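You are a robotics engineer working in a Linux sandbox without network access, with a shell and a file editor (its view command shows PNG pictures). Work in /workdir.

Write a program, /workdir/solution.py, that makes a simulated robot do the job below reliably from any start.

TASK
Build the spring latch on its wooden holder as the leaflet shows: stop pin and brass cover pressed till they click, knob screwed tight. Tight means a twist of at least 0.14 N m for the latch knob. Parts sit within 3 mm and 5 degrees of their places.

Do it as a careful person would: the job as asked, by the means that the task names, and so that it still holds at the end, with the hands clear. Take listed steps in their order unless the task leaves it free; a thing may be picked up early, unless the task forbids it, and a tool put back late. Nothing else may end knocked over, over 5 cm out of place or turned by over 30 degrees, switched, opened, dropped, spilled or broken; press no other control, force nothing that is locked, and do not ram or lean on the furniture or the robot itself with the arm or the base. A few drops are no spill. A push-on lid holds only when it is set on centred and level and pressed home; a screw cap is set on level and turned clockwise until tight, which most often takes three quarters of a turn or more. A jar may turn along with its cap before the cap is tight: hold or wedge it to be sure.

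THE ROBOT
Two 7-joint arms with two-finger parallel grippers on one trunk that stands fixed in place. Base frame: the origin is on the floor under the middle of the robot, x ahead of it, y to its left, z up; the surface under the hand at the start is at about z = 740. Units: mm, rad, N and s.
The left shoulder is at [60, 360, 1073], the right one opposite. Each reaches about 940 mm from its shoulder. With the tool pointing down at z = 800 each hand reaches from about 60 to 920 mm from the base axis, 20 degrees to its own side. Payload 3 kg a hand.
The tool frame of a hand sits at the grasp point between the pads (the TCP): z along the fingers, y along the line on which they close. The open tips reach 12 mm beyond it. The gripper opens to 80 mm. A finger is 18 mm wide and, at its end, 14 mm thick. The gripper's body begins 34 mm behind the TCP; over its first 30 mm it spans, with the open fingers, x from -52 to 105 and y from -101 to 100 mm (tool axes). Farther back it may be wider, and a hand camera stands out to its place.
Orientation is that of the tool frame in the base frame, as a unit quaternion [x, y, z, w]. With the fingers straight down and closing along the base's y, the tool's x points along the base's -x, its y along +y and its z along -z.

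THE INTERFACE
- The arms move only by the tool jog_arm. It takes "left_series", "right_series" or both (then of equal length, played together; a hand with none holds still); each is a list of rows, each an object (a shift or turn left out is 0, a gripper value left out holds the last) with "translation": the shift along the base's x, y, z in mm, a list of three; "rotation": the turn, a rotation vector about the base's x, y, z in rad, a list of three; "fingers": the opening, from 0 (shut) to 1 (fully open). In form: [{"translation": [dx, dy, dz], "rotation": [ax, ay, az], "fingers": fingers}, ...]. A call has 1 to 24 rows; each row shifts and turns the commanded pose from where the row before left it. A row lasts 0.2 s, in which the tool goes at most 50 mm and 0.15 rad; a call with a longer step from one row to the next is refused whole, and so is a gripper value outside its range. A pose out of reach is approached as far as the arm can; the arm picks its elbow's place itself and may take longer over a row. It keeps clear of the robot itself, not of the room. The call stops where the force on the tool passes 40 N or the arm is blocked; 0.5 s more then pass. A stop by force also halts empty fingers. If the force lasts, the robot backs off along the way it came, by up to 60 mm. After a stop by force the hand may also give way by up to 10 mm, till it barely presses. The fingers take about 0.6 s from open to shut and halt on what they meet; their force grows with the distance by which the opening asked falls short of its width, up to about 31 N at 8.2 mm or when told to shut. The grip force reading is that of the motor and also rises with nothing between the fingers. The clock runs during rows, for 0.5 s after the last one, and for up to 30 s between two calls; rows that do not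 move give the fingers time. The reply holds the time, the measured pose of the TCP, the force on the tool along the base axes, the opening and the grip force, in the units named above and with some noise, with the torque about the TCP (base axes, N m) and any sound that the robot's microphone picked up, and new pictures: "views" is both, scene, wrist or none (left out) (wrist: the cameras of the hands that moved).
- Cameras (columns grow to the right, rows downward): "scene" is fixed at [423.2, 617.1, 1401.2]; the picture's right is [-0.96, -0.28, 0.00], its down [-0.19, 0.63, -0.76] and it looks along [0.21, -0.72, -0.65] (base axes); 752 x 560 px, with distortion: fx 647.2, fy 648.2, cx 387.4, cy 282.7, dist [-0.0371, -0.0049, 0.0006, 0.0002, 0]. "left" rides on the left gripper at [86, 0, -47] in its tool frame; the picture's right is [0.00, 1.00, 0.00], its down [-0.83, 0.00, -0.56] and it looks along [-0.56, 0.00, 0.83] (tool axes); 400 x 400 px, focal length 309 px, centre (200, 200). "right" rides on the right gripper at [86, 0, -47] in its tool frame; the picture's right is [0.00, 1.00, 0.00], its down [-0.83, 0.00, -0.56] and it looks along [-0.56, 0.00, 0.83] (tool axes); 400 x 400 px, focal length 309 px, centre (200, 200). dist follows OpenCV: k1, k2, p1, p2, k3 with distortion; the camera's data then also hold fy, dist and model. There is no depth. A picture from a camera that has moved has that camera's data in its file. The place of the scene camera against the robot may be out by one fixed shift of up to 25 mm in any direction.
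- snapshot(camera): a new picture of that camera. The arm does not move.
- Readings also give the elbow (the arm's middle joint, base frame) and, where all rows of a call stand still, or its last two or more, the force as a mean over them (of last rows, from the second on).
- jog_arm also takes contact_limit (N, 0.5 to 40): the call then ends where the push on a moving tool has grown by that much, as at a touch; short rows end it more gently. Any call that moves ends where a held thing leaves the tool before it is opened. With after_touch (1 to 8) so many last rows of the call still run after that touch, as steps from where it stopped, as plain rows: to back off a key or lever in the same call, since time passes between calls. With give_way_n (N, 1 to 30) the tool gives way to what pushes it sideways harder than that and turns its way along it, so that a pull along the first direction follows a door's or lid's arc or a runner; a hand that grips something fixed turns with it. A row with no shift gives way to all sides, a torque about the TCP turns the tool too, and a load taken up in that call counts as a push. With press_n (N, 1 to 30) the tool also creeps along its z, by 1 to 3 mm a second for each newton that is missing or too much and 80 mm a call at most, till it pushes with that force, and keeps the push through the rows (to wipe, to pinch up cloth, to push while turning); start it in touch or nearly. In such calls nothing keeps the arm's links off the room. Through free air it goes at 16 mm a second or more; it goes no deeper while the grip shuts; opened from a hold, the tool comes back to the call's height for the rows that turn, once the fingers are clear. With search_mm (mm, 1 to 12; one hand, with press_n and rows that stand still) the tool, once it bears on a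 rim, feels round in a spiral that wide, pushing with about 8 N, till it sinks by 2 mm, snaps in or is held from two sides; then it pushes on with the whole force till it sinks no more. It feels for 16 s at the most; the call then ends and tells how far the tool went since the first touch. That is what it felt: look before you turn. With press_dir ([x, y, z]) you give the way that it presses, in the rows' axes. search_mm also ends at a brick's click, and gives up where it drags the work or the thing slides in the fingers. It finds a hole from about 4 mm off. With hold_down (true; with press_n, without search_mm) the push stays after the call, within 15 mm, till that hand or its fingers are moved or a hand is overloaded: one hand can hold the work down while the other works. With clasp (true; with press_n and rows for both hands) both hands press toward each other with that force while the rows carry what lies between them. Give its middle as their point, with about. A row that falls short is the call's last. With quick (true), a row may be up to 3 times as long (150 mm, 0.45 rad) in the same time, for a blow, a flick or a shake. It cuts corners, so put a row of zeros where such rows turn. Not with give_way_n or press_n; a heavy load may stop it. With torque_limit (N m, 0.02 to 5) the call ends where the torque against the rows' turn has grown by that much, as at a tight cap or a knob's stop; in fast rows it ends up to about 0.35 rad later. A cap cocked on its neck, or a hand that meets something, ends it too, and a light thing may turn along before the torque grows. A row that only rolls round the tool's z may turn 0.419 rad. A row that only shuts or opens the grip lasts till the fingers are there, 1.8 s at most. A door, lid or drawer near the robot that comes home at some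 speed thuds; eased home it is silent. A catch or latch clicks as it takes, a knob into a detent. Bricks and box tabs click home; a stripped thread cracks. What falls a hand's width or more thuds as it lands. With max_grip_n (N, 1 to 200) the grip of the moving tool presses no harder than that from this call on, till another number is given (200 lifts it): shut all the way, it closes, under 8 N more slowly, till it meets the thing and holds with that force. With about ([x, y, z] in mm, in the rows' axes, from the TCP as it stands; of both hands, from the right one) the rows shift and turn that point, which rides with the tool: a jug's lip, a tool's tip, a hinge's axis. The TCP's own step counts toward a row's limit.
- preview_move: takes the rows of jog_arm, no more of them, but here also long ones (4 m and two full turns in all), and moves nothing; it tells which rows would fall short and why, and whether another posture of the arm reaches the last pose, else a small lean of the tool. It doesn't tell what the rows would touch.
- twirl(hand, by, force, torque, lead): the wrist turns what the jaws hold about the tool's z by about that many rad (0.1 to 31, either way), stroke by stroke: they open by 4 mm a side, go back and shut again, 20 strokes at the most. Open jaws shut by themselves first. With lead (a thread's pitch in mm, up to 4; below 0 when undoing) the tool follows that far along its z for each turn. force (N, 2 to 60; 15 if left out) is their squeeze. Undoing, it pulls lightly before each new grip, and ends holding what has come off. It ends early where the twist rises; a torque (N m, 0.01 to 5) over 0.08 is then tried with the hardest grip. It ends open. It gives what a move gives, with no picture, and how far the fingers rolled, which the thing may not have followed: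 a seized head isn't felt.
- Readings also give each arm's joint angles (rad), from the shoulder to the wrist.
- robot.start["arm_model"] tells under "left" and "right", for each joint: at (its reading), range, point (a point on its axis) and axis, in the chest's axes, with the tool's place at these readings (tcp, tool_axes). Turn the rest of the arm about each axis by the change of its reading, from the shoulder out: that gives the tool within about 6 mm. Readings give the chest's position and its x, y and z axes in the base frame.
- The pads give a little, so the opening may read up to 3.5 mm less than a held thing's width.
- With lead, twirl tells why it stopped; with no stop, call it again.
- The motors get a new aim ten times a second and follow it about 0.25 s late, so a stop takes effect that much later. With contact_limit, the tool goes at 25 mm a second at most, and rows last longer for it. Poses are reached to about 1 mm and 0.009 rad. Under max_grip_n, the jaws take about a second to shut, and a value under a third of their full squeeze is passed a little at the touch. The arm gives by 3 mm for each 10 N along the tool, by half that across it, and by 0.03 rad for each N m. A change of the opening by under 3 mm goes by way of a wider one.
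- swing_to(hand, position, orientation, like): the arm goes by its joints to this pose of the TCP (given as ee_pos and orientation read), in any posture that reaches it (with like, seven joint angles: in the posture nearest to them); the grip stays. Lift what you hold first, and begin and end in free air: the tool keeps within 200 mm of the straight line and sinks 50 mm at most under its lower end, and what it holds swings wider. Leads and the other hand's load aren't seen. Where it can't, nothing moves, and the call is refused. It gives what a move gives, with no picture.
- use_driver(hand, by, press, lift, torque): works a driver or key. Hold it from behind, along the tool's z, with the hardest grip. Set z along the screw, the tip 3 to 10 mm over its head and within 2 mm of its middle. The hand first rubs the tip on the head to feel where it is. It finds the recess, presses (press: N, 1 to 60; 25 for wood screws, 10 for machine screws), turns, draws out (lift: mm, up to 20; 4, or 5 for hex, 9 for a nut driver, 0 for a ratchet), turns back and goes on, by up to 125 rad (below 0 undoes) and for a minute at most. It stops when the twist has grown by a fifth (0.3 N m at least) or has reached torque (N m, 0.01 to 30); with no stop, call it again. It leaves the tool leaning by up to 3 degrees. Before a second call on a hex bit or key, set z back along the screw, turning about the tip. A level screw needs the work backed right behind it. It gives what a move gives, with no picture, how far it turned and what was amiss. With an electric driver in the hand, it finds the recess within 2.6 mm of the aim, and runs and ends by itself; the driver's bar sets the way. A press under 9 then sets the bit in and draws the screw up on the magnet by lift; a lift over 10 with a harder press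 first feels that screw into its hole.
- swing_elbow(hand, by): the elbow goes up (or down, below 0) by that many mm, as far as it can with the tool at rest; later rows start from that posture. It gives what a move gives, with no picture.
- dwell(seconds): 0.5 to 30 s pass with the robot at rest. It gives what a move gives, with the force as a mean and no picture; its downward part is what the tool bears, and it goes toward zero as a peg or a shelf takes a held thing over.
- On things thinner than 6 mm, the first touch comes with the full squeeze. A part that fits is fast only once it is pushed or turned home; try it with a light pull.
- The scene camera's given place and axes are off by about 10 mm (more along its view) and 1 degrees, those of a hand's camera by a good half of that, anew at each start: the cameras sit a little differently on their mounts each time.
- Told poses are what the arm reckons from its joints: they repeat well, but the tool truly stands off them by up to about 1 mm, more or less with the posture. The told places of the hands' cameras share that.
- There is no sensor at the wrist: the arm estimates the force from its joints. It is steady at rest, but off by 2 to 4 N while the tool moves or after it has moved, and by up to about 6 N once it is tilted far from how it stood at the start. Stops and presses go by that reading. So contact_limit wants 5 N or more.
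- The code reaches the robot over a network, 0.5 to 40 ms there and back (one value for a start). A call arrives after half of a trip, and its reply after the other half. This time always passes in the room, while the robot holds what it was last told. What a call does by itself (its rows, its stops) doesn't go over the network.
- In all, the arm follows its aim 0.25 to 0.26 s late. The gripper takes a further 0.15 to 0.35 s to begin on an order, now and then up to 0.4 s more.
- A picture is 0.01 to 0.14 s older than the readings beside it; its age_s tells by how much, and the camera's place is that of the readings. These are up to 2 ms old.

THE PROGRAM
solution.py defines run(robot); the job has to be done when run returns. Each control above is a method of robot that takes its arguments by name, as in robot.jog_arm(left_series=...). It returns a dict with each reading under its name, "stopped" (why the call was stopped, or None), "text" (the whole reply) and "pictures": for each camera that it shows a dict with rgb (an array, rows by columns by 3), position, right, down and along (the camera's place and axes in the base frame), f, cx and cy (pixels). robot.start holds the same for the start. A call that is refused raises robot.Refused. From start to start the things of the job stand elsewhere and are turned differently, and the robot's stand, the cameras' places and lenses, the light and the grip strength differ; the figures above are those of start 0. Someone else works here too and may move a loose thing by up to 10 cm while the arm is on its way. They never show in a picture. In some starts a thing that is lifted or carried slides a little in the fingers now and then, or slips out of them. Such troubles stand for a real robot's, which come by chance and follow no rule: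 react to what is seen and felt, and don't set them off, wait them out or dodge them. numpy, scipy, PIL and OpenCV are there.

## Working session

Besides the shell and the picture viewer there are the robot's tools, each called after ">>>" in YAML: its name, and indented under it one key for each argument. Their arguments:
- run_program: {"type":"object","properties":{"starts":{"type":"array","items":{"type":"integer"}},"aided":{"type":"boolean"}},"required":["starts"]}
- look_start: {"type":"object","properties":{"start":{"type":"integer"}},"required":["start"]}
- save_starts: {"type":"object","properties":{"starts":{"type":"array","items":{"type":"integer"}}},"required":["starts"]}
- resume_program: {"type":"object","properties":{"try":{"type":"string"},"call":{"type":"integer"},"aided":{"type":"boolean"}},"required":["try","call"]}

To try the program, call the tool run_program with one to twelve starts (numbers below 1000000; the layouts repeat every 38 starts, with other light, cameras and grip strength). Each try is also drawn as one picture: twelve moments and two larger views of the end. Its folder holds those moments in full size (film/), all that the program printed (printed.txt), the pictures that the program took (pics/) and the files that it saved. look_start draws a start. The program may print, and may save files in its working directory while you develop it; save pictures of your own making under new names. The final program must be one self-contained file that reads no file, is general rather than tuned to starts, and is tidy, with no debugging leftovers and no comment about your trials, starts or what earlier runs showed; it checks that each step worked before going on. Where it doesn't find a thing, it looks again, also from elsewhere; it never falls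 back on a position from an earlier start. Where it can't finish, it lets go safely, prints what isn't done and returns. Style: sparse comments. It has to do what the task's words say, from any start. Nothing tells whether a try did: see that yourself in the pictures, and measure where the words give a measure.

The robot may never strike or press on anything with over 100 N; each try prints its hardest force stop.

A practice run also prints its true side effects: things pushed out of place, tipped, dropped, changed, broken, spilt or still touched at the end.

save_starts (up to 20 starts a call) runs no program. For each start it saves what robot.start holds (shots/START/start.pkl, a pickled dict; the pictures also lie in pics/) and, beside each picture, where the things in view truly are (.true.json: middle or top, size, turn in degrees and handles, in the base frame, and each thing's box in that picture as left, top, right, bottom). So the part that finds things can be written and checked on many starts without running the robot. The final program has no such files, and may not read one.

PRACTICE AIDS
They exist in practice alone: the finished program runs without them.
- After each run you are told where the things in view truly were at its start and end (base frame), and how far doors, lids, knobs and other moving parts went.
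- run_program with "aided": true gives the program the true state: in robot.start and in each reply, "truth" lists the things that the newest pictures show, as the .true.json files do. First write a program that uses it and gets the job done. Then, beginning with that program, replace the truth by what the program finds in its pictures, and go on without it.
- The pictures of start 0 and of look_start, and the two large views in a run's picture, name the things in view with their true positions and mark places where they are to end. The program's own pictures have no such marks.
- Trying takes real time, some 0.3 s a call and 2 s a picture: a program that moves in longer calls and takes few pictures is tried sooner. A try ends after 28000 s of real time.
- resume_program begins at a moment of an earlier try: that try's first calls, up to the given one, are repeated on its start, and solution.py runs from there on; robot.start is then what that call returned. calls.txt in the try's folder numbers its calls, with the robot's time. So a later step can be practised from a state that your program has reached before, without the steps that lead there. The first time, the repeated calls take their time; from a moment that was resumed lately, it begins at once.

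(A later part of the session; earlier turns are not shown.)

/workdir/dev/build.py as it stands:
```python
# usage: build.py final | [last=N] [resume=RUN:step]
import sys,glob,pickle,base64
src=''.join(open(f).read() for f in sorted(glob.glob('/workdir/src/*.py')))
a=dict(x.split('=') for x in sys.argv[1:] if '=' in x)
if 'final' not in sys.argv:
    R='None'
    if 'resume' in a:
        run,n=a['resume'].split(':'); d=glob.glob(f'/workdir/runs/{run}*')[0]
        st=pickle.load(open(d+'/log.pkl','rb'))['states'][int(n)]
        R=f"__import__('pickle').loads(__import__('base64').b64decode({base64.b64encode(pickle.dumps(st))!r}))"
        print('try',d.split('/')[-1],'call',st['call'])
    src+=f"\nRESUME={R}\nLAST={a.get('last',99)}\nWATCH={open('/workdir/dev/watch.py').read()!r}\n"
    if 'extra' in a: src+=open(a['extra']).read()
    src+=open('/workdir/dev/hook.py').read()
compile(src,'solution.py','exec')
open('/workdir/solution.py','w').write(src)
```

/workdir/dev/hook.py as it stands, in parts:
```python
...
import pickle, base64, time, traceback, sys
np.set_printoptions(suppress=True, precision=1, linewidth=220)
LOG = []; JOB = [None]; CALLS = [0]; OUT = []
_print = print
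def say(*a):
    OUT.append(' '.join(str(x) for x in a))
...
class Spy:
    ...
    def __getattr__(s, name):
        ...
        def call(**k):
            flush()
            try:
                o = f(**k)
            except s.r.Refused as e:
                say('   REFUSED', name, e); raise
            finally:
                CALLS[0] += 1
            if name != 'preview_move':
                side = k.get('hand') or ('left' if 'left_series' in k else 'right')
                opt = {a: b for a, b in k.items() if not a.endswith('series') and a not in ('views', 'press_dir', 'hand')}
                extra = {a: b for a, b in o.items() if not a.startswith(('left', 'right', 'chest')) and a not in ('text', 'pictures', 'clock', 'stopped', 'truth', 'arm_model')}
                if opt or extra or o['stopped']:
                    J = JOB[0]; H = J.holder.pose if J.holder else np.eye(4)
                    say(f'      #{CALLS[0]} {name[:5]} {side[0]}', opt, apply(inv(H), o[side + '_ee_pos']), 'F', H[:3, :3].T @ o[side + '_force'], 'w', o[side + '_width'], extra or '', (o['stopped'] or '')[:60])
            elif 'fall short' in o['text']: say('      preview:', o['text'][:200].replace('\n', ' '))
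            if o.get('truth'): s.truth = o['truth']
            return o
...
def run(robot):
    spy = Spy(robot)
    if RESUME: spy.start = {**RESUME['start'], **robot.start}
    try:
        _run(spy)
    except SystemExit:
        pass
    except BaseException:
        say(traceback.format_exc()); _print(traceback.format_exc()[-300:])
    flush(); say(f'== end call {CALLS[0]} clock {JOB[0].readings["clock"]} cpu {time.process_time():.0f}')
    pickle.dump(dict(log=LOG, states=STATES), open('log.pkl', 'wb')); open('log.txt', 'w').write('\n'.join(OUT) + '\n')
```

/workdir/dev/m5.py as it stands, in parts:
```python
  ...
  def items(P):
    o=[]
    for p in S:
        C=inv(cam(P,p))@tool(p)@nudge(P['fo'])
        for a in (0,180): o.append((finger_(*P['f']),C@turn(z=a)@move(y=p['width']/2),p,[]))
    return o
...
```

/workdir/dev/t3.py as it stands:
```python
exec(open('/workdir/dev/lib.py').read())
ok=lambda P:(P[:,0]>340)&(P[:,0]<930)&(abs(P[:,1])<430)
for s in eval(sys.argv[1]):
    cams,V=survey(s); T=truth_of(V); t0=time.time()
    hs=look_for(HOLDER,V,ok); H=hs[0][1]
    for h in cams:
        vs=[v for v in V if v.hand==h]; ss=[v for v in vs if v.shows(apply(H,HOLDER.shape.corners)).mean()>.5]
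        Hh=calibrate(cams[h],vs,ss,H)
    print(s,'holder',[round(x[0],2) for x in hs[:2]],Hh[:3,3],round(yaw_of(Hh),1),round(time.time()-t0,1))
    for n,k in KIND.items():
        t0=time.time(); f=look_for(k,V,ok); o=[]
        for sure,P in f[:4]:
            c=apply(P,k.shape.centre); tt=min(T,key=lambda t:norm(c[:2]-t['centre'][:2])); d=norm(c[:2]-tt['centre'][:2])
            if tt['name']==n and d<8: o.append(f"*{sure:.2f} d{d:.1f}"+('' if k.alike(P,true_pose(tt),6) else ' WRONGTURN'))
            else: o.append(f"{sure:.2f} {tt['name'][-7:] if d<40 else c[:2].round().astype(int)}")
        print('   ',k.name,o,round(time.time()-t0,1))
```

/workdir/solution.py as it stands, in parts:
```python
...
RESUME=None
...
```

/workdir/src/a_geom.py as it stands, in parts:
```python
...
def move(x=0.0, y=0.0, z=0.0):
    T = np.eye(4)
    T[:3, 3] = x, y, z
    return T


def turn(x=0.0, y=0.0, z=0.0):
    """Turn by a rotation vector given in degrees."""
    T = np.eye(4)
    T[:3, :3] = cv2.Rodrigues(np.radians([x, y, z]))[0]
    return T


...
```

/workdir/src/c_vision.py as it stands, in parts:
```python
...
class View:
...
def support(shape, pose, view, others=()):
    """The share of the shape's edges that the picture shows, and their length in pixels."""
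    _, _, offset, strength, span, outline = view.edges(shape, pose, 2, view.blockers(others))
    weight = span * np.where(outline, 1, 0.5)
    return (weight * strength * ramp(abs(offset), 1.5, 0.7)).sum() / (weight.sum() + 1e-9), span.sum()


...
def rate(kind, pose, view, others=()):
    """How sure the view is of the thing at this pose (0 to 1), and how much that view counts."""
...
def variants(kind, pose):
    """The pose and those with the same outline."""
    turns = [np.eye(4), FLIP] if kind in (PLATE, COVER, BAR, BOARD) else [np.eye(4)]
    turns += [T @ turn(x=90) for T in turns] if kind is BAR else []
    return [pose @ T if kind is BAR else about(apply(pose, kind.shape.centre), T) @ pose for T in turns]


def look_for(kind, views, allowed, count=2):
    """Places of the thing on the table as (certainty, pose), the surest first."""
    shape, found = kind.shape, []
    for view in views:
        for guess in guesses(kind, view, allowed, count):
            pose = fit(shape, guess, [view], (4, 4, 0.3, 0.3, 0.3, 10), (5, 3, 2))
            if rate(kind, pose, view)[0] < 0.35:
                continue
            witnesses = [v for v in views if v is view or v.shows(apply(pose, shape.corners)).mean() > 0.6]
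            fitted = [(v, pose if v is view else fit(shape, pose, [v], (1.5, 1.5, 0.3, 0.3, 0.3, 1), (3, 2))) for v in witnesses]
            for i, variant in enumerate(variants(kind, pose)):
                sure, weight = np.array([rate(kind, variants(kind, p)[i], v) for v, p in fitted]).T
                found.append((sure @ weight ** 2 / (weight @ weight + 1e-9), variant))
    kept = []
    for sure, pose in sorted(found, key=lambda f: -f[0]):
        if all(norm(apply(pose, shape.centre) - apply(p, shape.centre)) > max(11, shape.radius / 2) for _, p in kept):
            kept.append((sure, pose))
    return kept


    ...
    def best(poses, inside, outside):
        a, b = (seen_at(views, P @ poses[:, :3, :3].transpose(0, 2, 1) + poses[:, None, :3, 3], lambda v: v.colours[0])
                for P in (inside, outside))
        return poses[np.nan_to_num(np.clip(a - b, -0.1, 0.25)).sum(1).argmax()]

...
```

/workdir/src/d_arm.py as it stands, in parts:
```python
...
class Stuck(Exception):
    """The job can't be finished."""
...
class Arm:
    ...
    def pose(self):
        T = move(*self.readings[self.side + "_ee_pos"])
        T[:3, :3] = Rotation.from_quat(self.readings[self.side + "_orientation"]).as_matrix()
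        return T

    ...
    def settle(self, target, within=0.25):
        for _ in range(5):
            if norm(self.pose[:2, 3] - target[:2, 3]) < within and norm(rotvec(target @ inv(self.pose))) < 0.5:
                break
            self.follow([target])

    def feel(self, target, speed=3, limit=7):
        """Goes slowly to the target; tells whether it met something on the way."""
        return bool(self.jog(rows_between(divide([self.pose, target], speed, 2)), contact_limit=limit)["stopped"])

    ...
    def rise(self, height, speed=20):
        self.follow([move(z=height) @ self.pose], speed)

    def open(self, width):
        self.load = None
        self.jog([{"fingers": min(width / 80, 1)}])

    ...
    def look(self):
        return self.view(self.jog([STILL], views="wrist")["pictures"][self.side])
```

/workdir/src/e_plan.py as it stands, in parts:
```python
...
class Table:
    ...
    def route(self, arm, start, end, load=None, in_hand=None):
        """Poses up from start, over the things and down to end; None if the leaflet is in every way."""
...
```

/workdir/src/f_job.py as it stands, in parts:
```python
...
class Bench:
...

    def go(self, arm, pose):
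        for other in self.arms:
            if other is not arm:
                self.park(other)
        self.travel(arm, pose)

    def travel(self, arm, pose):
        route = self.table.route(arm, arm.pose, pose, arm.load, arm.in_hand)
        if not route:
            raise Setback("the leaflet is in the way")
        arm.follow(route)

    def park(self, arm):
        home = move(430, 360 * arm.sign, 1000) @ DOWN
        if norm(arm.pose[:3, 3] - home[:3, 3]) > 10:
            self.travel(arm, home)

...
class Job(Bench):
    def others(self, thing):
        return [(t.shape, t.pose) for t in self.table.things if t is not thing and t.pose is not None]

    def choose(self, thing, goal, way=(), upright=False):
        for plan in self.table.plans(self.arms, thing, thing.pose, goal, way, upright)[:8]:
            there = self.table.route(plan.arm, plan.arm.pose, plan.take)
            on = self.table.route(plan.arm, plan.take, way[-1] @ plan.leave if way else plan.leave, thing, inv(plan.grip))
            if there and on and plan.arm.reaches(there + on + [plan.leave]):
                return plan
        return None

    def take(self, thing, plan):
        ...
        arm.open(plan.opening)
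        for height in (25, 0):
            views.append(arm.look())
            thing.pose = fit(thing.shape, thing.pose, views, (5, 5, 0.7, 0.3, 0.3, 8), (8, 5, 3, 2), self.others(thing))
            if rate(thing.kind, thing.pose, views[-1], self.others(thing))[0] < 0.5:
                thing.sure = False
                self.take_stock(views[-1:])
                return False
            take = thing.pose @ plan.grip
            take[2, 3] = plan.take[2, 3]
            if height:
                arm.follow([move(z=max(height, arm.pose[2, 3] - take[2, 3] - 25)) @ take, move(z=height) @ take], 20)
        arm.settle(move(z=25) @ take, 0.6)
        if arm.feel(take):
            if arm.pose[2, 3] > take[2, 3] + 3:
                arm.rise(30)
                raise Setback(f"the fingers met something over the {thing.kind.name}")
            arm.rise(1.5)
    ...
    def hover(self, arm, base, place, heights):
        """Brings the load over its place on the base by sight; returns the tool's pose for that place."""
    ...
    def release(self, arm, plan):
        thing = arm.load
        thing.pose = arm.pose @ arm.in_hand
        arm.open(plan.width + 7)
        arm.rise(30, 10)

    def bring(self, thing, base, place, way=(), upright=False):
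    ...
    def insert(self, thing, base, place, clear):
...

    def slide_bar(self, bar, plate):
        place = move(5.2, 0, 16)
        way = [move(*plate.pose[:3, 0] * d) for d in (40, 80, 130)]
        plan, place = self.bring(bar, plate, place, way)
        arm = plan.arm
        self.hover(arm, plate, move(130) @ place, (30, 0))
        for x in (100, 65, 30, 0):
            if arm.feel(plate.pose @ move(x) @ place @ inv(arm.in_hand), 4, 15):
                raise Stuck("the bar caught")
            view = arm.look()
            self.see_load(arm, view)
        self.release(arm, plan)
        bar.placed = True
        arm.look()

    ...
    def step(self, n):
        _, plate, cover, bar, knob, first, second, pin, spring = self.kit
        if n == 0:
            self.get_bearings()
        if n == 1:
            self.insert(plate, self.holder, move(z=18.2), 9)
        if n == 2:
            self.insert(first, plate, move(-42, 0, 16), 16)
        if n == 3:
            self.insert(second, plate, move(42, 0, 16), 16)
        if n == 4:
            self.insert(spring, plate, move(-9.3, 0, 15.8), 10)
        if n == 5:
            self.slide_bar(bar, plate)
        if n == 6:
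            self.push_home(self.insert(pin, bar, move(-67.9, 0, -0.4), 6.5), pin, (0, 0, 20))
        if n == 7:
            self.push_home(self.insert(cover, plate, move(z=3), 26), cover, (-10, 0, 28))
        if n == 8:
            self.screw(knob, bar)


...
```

View /workdir/dev/v.png

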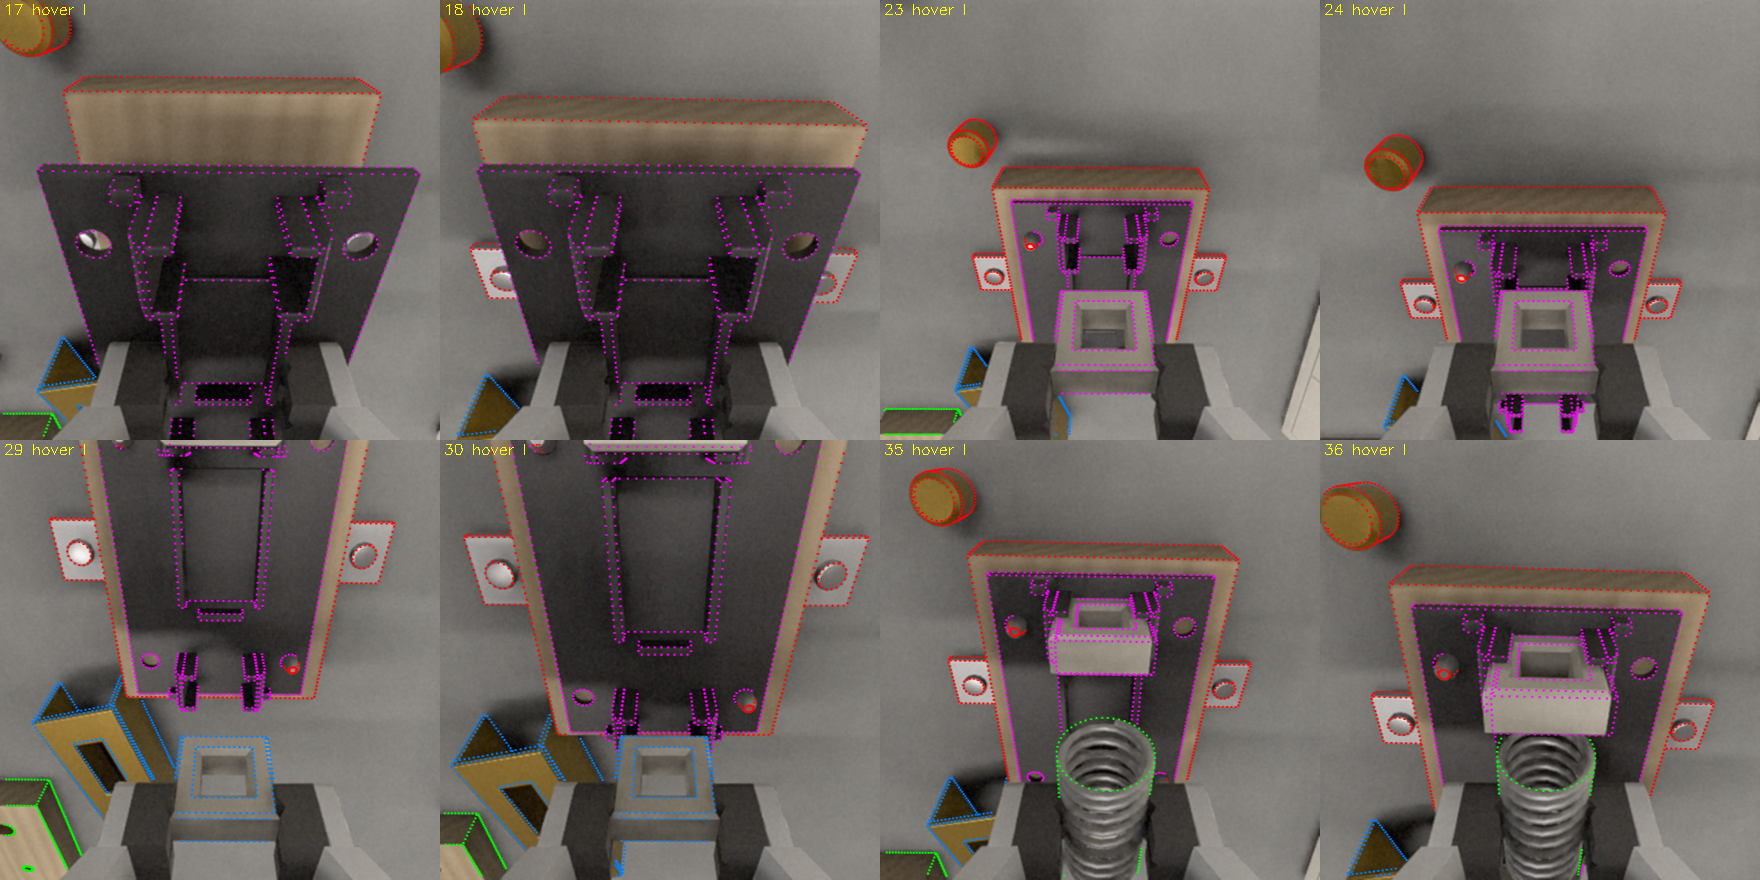

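```bash
cd /workdir && python dev/show.py 019 "[22,23,24,25,30,31]" 3 3 "(130,400,100,300)"
```

```text
(no output)
```

View /workdir/dev/v.png

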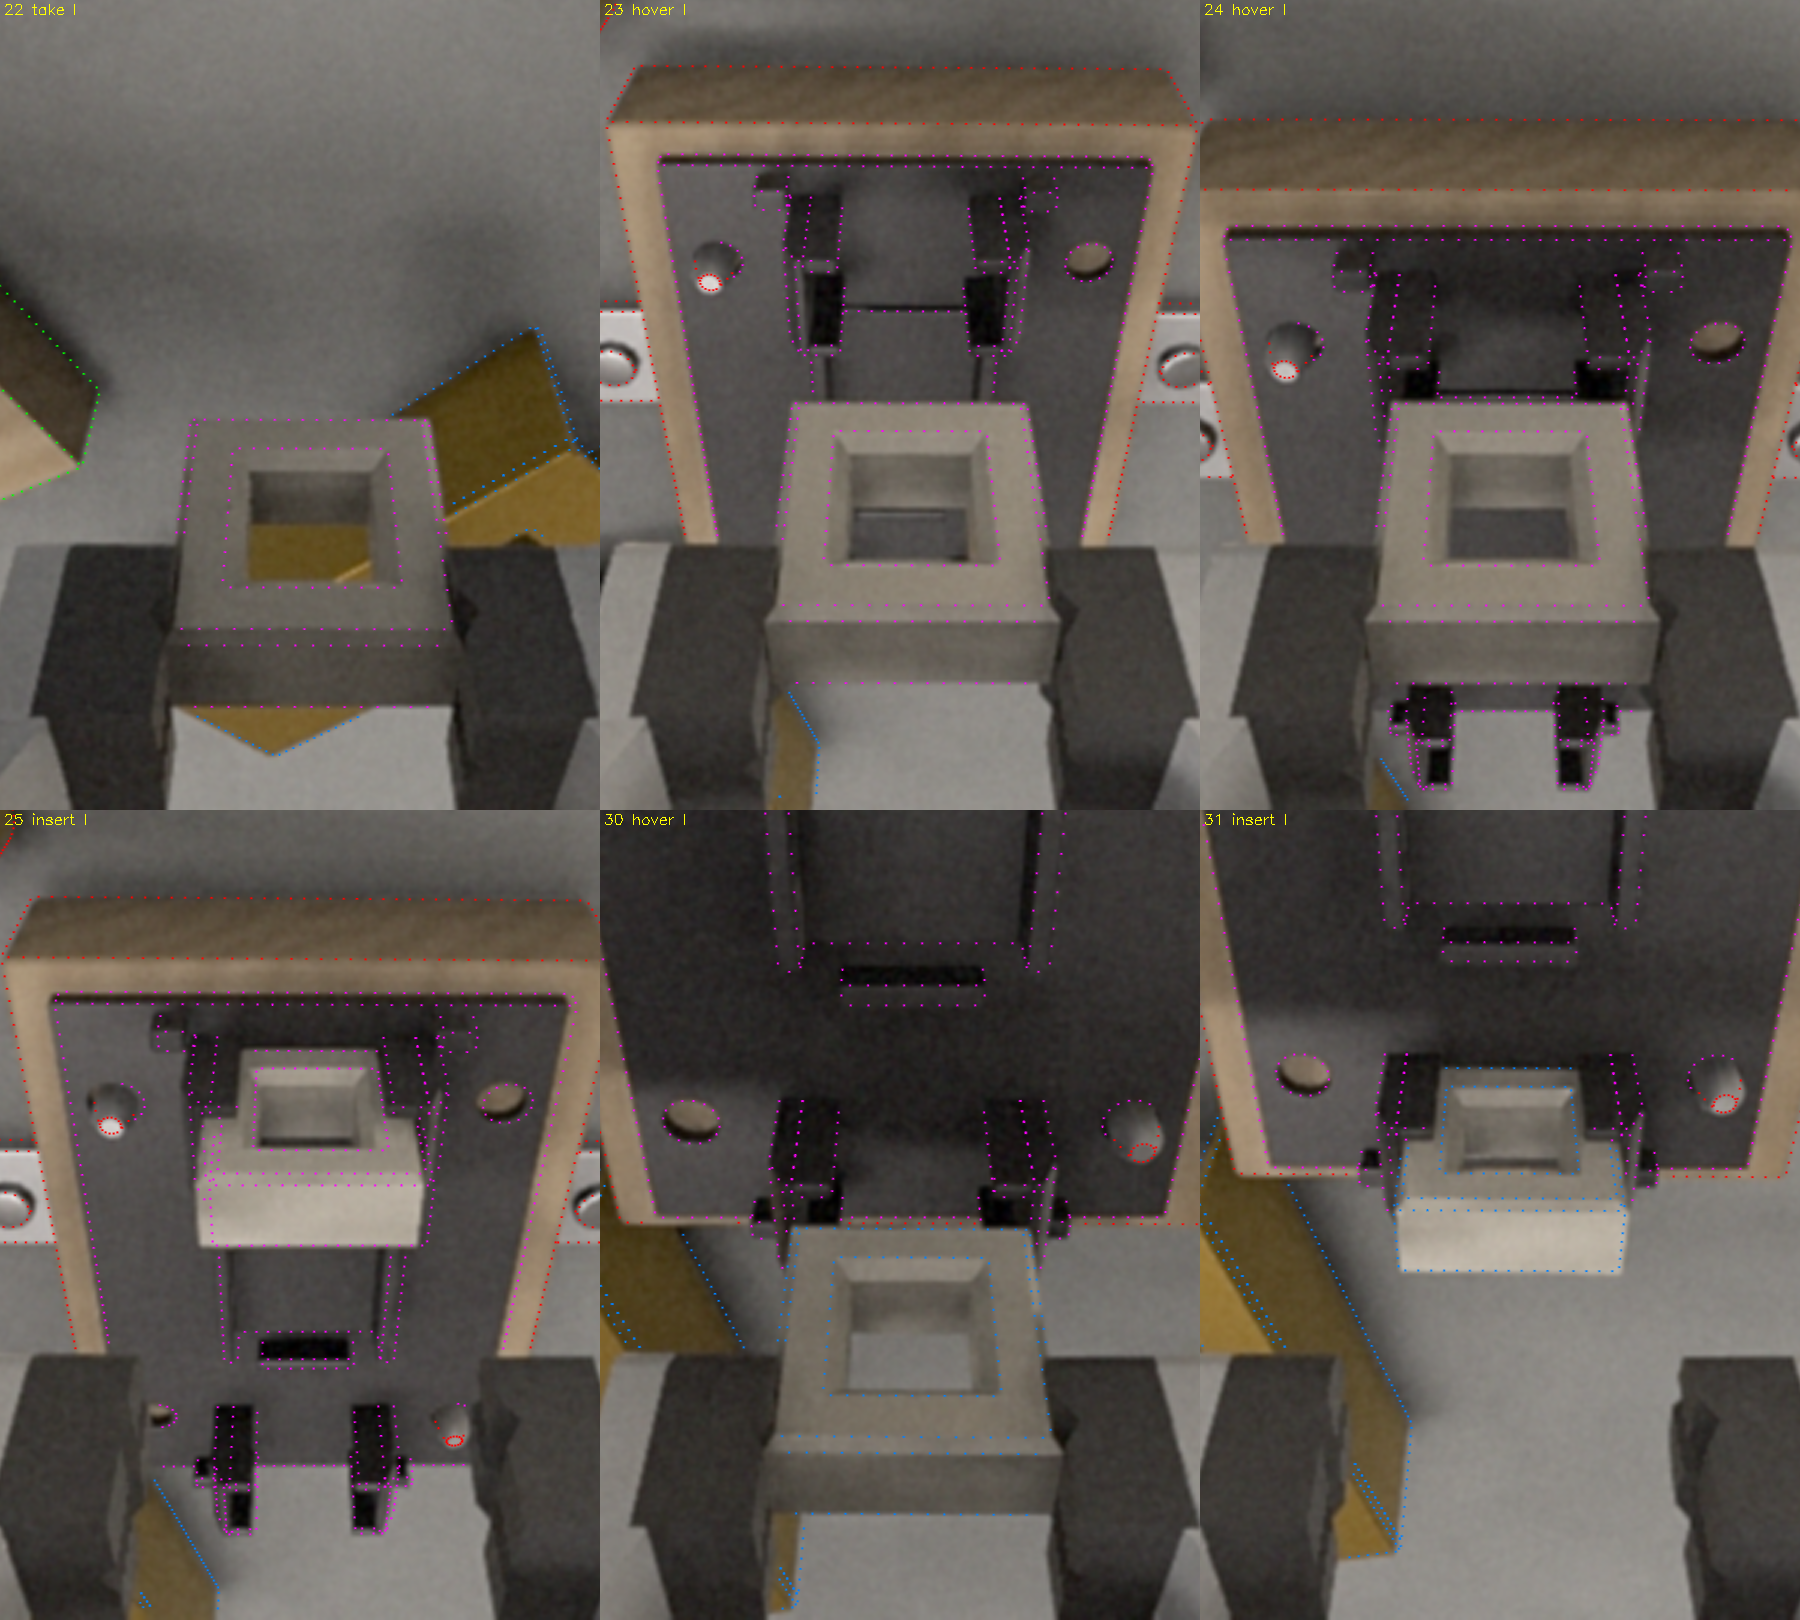

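```bash
cd /workdir && sed -n 66,76p runs/019*/calls.txt; python dev/show.py 019 "[32,33,34,36]" 4 2.4 "(130,400,100,300)"; cp dev/v.png dev/v1.png;  python dev/show.py 019 "[32,33,34,36]" 4 2.4 "(130,400,100,300)" plain; python -c "
import cv2,numpy as np
cv2.imwrite('/workdir/dev/v.png',np.vstack([cv2.imread('/workdir/dev/v1.png'),cv2.imread('/workdir/dev/v.png')]))"
```

```text
66 121.0 s jog_arm
67 121.8 s jog_arm
68 122.7 s jog_arm
69 123.4 s jog_arm
70 124.8 s jog_arm
71 131.1 s jog_arm
72 132.2 s jog_arm
73 133.3 s jog_arm
74 134.0 s jog_arm
75 134.1 s preview_move
76 135.8 s jog_arm
```

View /workdir/dev/v.png

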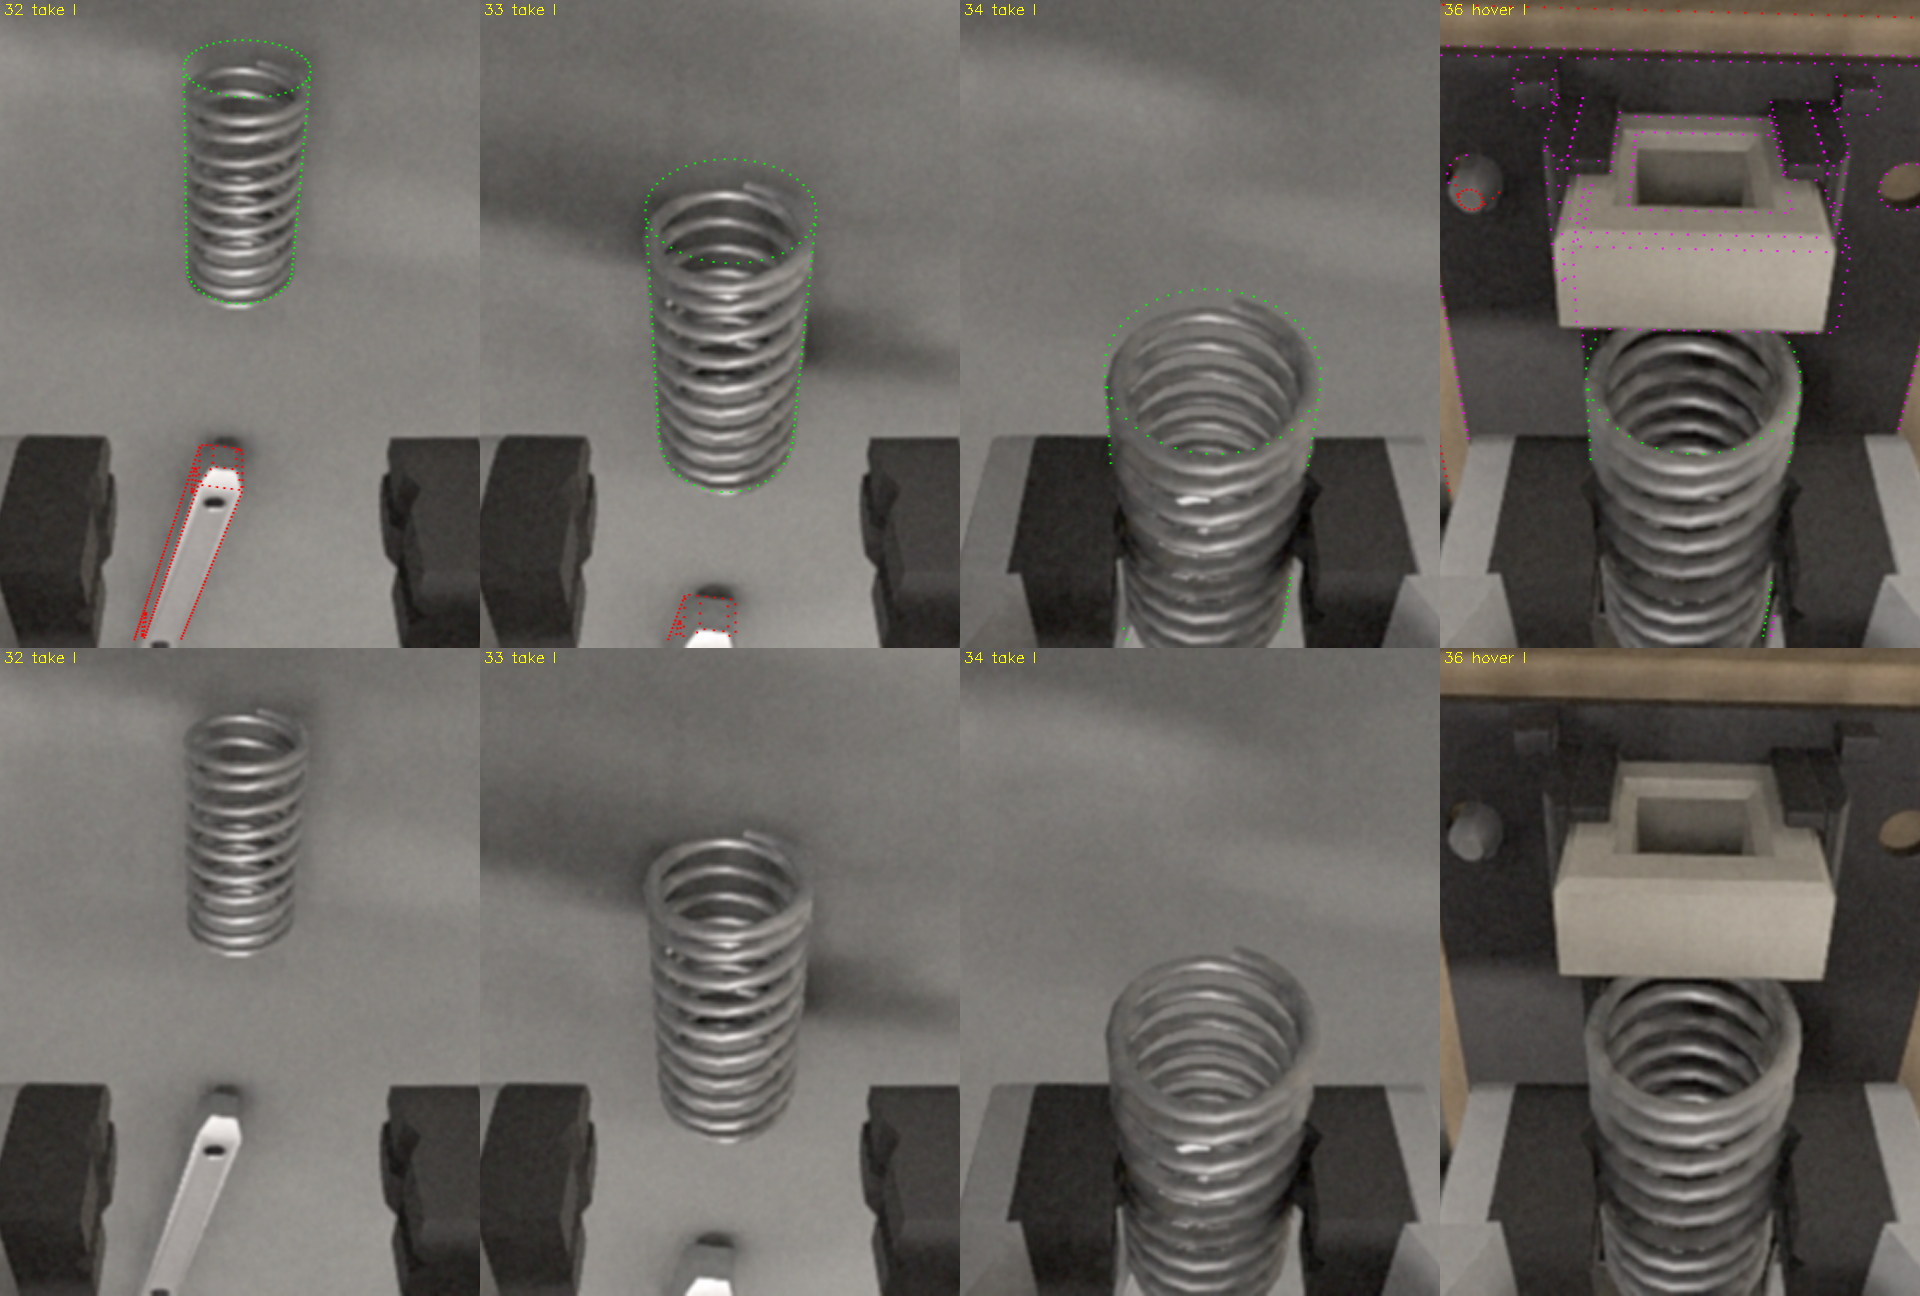

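```bash
cd /workdir && python - <<'EOF'
p='/workdir/src/c_vision.py'; s=open(p).read()
s=s.replace('''def look_for(kind''','''def best_variant(kind, sightings, others=()):
    """Which of the variants the (view, pose) pairs bear out best."""
    found = np.array([[support(kind.shape, variant, view, others) for variant in variants(kind, pose)] for view, pose in sightings])
    return ((found[..., 0] - 0.4) * found[..., 1]).sum(0).argmax()


def look_for(kind''')
s=s.replace('''            for i, variant in enumerate(variants(kind, pose)):
                sure, weight = np.array([rate(kind, variants(kind, p)[i], v) for v, p in fitted]).T
                found.append((sure @ weight ** 2 / (weight @ weight + 1e-9), variant))
''','''            i = best_variant(kind, fitted)
            sure, weight = np.array([rate(kind, variants(kind, p)[i], v) for v, p in fitted]).T
            found.append((sure @ weight ** 2 / (weight @ weight + 1e-9), variants(kind, pose)[i]))
''')
open(p,'w').write(s)
EOF
time python dev/t3.py "range(12)" | grep -E "bar|plate|cover" | cut -c1-110 | grep -c WRONG; python dev/t3.py "range(6)" | grep -E "bar" | cut -c1-110
```

```text
1
    spring ['*0.69 d2.3', '0.57 [ 583 -112]', '0.51 tch bar', '0.49 tch bar'] 2.6
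    bar ['*0.71 d1.7', '0.51 [910 133]', '0.50 [875 429]', '0.46 [ 590 -114]'] 4.2
    bar ['*0.77 d0.4', '0.60 [630 162]', '0.57 [ 649 -263]', '0.38 [ 501 -216]'] 4.1
    bar ['*0.77 d2.4', '0.64 [655 -68]', '0.30 [ 524 -265]', '0.29 [ 474 -265]'] 5.1
    bar ['*0.77 d1.4', '0.59 [472 223]', '0.53 [831 115]', '0.53 [ 528 -312]'] 4.3
    bar ['*0.81 d1.5', '0.55 [764 228]', '0.53 [501  -8]', '0.52 ch knob'] 2.7
    bar ['*0.76 d1.8', '0.61 [829 418]', '0.60 [ 695 -202]', '0.58 [825 348]'] 4.5
real	6m13.524s
user	6m9.260s
sys	0m0.632s
```

```bash
cd /workdir && python - <<'EOF'
p='/workdir/src/f_job.py'; s=open(p).read()
s=s.replace('''            take = thing.pose @ plan.grip
''','''            turned = best_variant(thing.kind, [(view, thing.pose) for view in views], self.others(thing))
            if turned:
                thing.pose = variants(thing.kind, thing.pose)[turned]
                return False
            take = thing.pose @ plan.grip
''')
s=s.replace('''    def slide_bar(self''','''    def lay_spring(self, spring, plate):
        """Its coils hide where it ends, so it is felt against the left posts before it goes down past the stop."""
        plan, place = self.bring(spring, plate, move(-9.5, 0, 15.7))
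        arm, along = plan.arm, plate.pose[:3, 0]
        leave = move(*-7.5 * along) @ self.hover(arm, plate, move(7.5) @ place, (45, 20))
        if arm.feel(move(*7.5 * along) @ move(z=5) @ leave, 2, 5):
            arm.rise(1.5)
        if not arm.feel(move(*-15 * along) @ arm.pose, 1.5, 6):
            raise Stuck("the spring didn't meet the posts")
        leave[:2, 3] = arm.pose[:2, 3] + 1.2 * along[:2]
        arm.settle(move(z=5) @ leave)
        arm.feel(move(z=-1.5) @ leave, 2)
        self.release(arm, plan)
        spring.pose, spring.placed = plate.pose @ place, True
        arm.look()

    def slide_bar(self''')
s=s.replace("self.insert(spring, plate, move(-9.3, 0, 15.8), 10)","self.lay_spring(spring, plate)")
open(p,'w').write(s)
p='/workdir/dev/hook.py'; s=open(p).read()
s=s.replace("extra = {a: b for a, b in o.items() if not a.startswith(('left', 'right', 'chest'))","extra = {a: b for a, b in o.items() if not a.startswith(('left', 'right', 'chest', 'stopped'))")
s=s.replace("say(traceback.format_exc()); _print(traceback.format_exc()[-300:])","say(traceback.format_exc()[-700:]); _print(traceback.format_exc()[-100:])")
s=s.replace("np.set_printoptions(suppress=True, precision=1, linewidth=220)","np.set_printoptions(suppress=True, precision=1, linewidth=220, legacy='1.25')")
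open(p,'w').write(s)
EOF
python dev/build.py resume=019:4
```

```text
try 019_start54 call 95
```

>>> resume_program:
  try: "019_start54"
  call: 95

```text
start 54: the program ran to its end; ended at 195 s after 36 calls; force stops 0; side effects: none; picture: runs/020_start54/film.png
truly, at the start (base frame, mm): latch plate middle [676.0, 284.0, 749.0], turned -12.0 degrees; nylon guide middle [569.0, 166.0, 753.0], turned 103.0 degrees; nylon guide middle [577.0, -60.0, 753.0], turned -30.0 degrees; coil spring middle [497.0, 151.0, 751.0], turned -79.0 degrees; latch bar middle [513.0, -20.0, 746.0], turned -91.0 degrees; brass cover middle [653.0, -82.0, 754.0], turned 104.0 degrees; latch knob middle [636.0, 174.0, 760.0], turned -90.0 degrees; stop pin middle [657.0, 105.0, 750.0], turned -173.0 degrees; nylon wheel middle [548.0, 400.0, 749.0], turned -90.0 degrees; rubber buffer middle [640.0, 399.0, 769.0], turned -90.0 degrees; rubber buffer middle [640.0, 451.0, 769.0], turned -90.0 degrees; knob board middle [570.0, -165.0, 749.0], turned -90.0 degrees; axle washer middle [690.0, 399.0, 770.0], turned -90.0 degrees; nylon wheel middle [540.0, 495.0, 749.0], turned -90.0 degrees; axle washer middle [690.0, 451.0, 770.0], turned -90.0 degrees; brass bush middle [740.0, 399.0, 773.0], turned -90.0 degrees
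truly, at the end (base frame, mm): latch plate middle [704.0, 31.0, 769.0], turned -90.0 degrees; nylon guide middle [705.0, -11.0, 776.0], turned 90.0 degrees; nylon guide middle [704.0, 73.0, 776.0], turned -90.0 degrees; coil spring middle [705.0, 40.0, 776.0], turned -90.0 degrees; latch bar middle [513.0, -20.0, 746.0], turned -91.0 degrees; brass cover middle [653.0, -82.0, 754.0], turned 104.0 degrees; stop pin middle [657.0, 105.0, 750.0], turned -173.0 degrees; leaflet middle [912.0, 85.0, 873.0], turned -80.0 degrees; knob board middle [570.0, -165.0, 749.0], turned -90.0 degrees; axle washer middle [690.0, 399.0, 770.0], turned -90.0 degrees; brass bush middle [740.0, 399.0, 773.0], turned -90.0 degrees; rubber buffer middle [640.0, 399.0, 769.0], turned -90.0 degrees; axle bolt middle [790.0, 399.0, 765.0], turned -70.0 degrees; axle board middle [715.0, 425.0, 756.0], turned -90.0 degrees; axle washer middle [690.0, 451.0, 770.0], turned -90.0 degrees; brass bush middle [740.0, 451.0, 773.0], turned -90.0 degrees
    raise Stuck(f"the {thing.kind.name} is out of reach")
<run_path>.Stuck: the bar is out of reach
```

```bash
cd /workdir && ls runs | tail -1; cut -c1-220 runs/020*/log.txt
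```

```text
020_start54
== step 4 at call 95 clock 157.9
  plan spring [496.9 153.1 751. ] (2.9, 'left', 'lean', array([-0., -0.]), 'yaw', -78, -90, 'open', 33.6, 'at', array([-0. ,  0. ,  8.5]))
      #107 jog_a l {'contact_limit': 7} [-124.  -208.3   19.7] F [-0.2  0.9 -0.1] w 33.4  
      #108 jog_a l {'max_grip_n': 60} [-123.  -208.5   19.8] F [-1.1  1.4 -0.9] w 21.1  
    v2 load moved [ 0.1 -0.1 -0.3 -0.  -0.4 -0.2] rate 0.57
    v3 load moved [-0.4 -0.  -0.2 -0.   0.5  0.2] rate 0.59
    v3 holder moved [ 0.2  0.1 -0.1 -0.  -0.  -0. ] base [ 0.5  0.1 -0.2  0.1  0.1  0.1] sup 0.92 0.90
    v4 load moved [-0.3  0.  -0.1  0.   0.6 -0.1] rate 0.46
    v4 holder moved [-0.4 -0.1  0.3  0.   0.1 -0. ] base [-0.4 -0.1  0.2  0.1  0.   0. ] sup 0.86 0.89
      #123 jog_a l {'contact_limit': 5} [-1.1  0.  48.6] F [-0.3  1.7 -1. ] w 20.9  
      #124 jog_a l {'contact_limit': 6} [-13.1  -0.7  48.1] F [ 0.8  3.1 -0.9] w 20.9  stopped in row 10 (left hand): the force on the tool changed
      #128 jog_a l {'contact_limit': 7} [-12.1  -0.7  44.1] F [0.6 0.8 1.7] w 20.9  
   cpu 0
== step 5 at call 131 clock 195.5
  plan bar [513.  -20.7 746. ] None
Traceback (most recent call last):
  File "solution.py", line 1324, in run
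    _run(spy)
    ~~~~^^^^^
  File "solution.py", line 1229, in run
    job.step(n)
    ~~~~~~~~^^^
  File "solution.py", line 1304, in step
    r = _step(self, n); say(f'   cpu {time.process_time() - t:.0f}')
  File "solution.py", line 1217, in step
    self.slide_bar(bar, plate)
    ~~~~~~~~~~~~~~^^^^^^^^^^^^
  File "solution.py", line 1167, in slide_bar
    plan, place = self.bring(bar, plate, place, way)
                  ~~~~~~~~~~^^^^^^^^^^^^^^^^^^^^^^^^
  File "solution.py", line 1131, in bring
    raise Stuck(f"the {thing.kind.name} is out of reach")
<run_path>.Stuck: the bar is out of reach

== end call 131 clock 195.5 cpu 1
```

```bash
cd /workdir && cat > dev/x.py <<'EOF'
n,p,s,pl=RESUME['things'][4]; RESUME['things'][4]=(n,p@turn(x=90),s,pl)
EOF
python dev/build.py resume=020:5 extra=dev/x.py
```

```text
try 020_start54 call 131
```

>>> resume_program:
  try: "020_start54"
  call: 131

```text
start 54: the program ran to its end; ended at 196 s after 2 calls; force stops 0; side effects: none; picture: runs/021_start54/film.png
truly, at the start (base frame, mm): latch plate middle [676.0, 284.0, 749.0], turned -12.0 degrees; nylon guide middle [569.0, 166.0, 753.0], turned 103.0 degrees; nylon guide middle [577.0, -60.0, 753.0], turned -30.0 degrees; coil spring middle [497.0, 151.0, 751.0], turned -79.0 degrees; latch bar middle [513.0, -20.0, 746.0], turned -91.0 degrees; brass cover middle [653.0, -82.0, 754.0], turned 104.0 degrees; latch knob middle [636.0, 174.0, 760.0], turned -90.0 degrees; stop pin middle [657.0, 105.0, 750.0], turned -173.0 degrees; nylon wheel middle [548.0, 400.0, 749.0], turned -90.0 degrees; rubber buffer middle [640.0, 399.0, 769.0], turned -90.0 degrees; rubber buffer middle [640.0, 451.0, 769.0], turned -90.0 degrees;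 knob board middle [570.0, -165.0, 749.0], turned -90.0 degrees; axle washer middle [690.0, 399.0, 770.0], turned -90.0 degrees; nylon wheel middle [540.0, 495.0, 749.0], turned -90.0 degrees; axle washer middle [690.0, 451.0, 770.0], turned -90.0 degrees; brass bush middle [740.0, 399.0, 773.0], turned -90.0 degrees
truly, at the end (base frame, mm): latch plate middle [705.0, 31.0, 769.0], turned -90.0 degrees; nylon guide middle [705.0, -11.0, 776.0], turned 89.0 degrees; nylon guide middle [704.0, 73.0, 776.0], turned -90.0 degrees; coil spring middle [703.0, 39.0, 776.0], turned -90.0 degrees; latch bar middle [513.0, -20.0, 746.0], turned -91.0 degrees; brass cover middle [653.0, -82.0, 754.0], turned 104.0 degrees; stop pin middle [657.0, 105.0, 750.0], turned -173.0 degrees; leaflet middle [912.0, 85.0, 873.0], turned -80.0 degrees; knob board middle [570.0, -165.0, 749.0], turned -90.0 degrees; axle washer middle [690.0, 399.0, 770.0], turned -90.0 degrees; brass bush middle [740.0, 399.0, 773.0], turned -90.0 degrees; rubber buffer middle [640.0, 399.0, 769.0], turned -90.0 degrees; axle bolt middle [790.0, 399.0, 765.0], turned -70.0 degrees; axle board middle [715.0, 425.0, 756.0], turned -90.0 degrees; axle washer middle [690.0, 451.0, 770.0], turned -90.0 degrees; brass bush middle [740.0, 451.0, 773.0], turned -90.0 degrees
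    raise Stuck(f"the {thing.kind.name} is out of reach")
<run_path>.Stuck: the bar is out of reach
```

```bash
cd /workdir && ls runs | tail -1; cut -c1-260 runs/021*/log.txt; head -3 runs/020*/calls.txt; wc -l runs/020*/calls.txt
```

```text
021_start54
== step 5 at call 131 clock 195.8
      preview: right hand would fall short: row 10 (row 10: the arm would meet the other arm; short by 20.0 mm and 0.0 rad; no clear posture reaches the last pose from here; it does with the tool turned by [0.192, 0
      preview: right hand would fall short: row 10 (row 10: the arm would meet the other arm; short by 22.0 mm and 0.0 rad; no clear posture reaches the last pose from here; it does with the tool turned by [0.192, 0
  plan bar [513.  -20.7 746. ] None
Traceback (most recent call last):
  File "solution.py", line 1325, in run
    _run(spy)
    ~~~~^^^^^
  File "solution.py", line 1229, in run
    job.step(n)
    ~~~~~~~~^^^
  File "solution.py", line 1305, in step
    r = _step(self, n); say(f'   cpu {time.process_time() - t:.0f}')
  File "solution.py", line 1217, in step
    self.slide_bar(bar, plate)
    ~~~~~~~~~~~~~~^^^^^^^^^^^^
  File "solution.py", line 1167, in slide_bar
    plan, place = self.bring(bar, plate, place, way)
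                  ~~~~~~~~~~^^^^^^^^^^^^^^^^^^^^^^^^
  File "solution.py", line 1131, in bring
    raise Stuck(f"the {thing.kind.name} is out of reach")
<run_path>.Stuck: the bar is out of reach

== end call 133 clock 195.8 cpu 1
1 1.9 s jog_arm
2 4.1 s jog_arm
3 6.4 s jog_arm
131 runs/020_start54/calls.txt
```

```bash
cd /workdir && python - <<'EOF'
p='/workdir/src/f_job.py'; s=open(p).read()
s=s.replace('''    def go(self, arm, pose):
        for other in self.arms:
            if other is not arm:
                self.park(other)
        self.travel(arm, pose)
''','''    def make_way(self, arm):
        self.park(self.arms[arm is self.arms[0]])

    def go(self, arm, pose):
        self.make_way(arm)
        self.travel(arm, pose)
''')
s=s.replace('''            there = self.table.route(plan.arm''','''            self.make_way(plan.arm)
            there = self.table.route(plan.arm''')
open(p,'w').write(s)
EOF
python dev/build.py resume=020:5 extra=dev/x.py
```

```text
try 020_start54 call 131
```

>>> resume_program:
  try: "020_start54"
  call: 131

```text
start 54: the program ran to its end; ended at 355 s after 120 calls; force stops 0; side effects: none; picture: runs/022_start54/film.png
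truly, at the start (base frame, mm): latch plate middle [676.0, 284.0, 749.0], turned -12.0 degrees; nylon guide middle [569.0, 166.0, 753.0], turned 103.0 degrees; nylon guide middle [577.0, -60.0, 753.0], turned -30.0 degrees; coil spring middle [497.0, 151.0, 751.0], turned -79.0 degrees; latch bar middle [513.0, -20.0, 746.0], turned -91.0 degrees; brass cover middle [653.0, -82.0, 754.0], turned 104.0 degrees; latch knob middle [636.0, 174.0, 760.0], turned -90.0 degrees; stop pin middle [657.0, 105.0, 750.0], turned -173.0 degrees; nylon wheel middle [548.0, 400.0, 749.0], turned -90.0 degrees; rubber buffer middle [640.0, 399.0, 769.0], turned -90.0 degrees; rubber buffer middle [640.0, 451.0, 769.0], turned -90.0 degrees; knob board middle [570.0, -165.0, 749.0], turned -90.0 degrees; axle washer middle [690.0, 399.0, 770.0], turned -90.0 degrees; nylon wheel middle [540.0, 495.0, 749.0], turned -90.0 degrees; axle washer middle [690.0, 451.0, 770.0], turned -90.0 degrees; brass bush middle [740.0, 399.0, 773.0], turned -90.0 degrees
truly, at the end (base frame, mm): latch plate middle [705.0, 30.0, 769.0], turned -90.0 degrees; coil spring middle [706.0, 39.0, 776.0], turned -91.0 degrees; latch bar middle [705.0, 24.0, 776.0], turned -91.0 degrees; brass cover middle [705.0, 30.0, 777.0], turned -90.0 degrees; latch knob middle [581.0, 226.0, 760.0], turned 127.0 degrees; stop pin middle [707.0, 92.0, 785.0], turned 143.0 degrees; rubber buffer middle [640.0, 399.0, 769.0], turned -90.0 degrees; axle washer middle [690.0, 399.0, 770.0], turned -90.0 degrees; brass bush middle [740.0, 399.0, 773.0], turned -90.0 degrees; axle board middle [715.0, 425.0, 756.0], turned -90.0 degrees; axle bolt middle [790.0, 399.0, 765.0], turned -70.0 degrees; leaflet middle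 [912.0, 85.0, 873.0], turned -80.0 degrees; rubber buffer middle [640.0, 451.0, 769.0], turned -90.0 degrees; axle washer middle [690.0, 451.0, 770.0], turned -90.0 degrees; brass bush middle [740.0, 451.0, 773.0], turned -90.0 degrees; axle bolt middle [790.0, 451.0, 765.0], turned -90.0 degrees
   raise Stuck(f"the {thing.kind.name} is out of reach")
<run_path>.Stuck: the knob is out of reach
```

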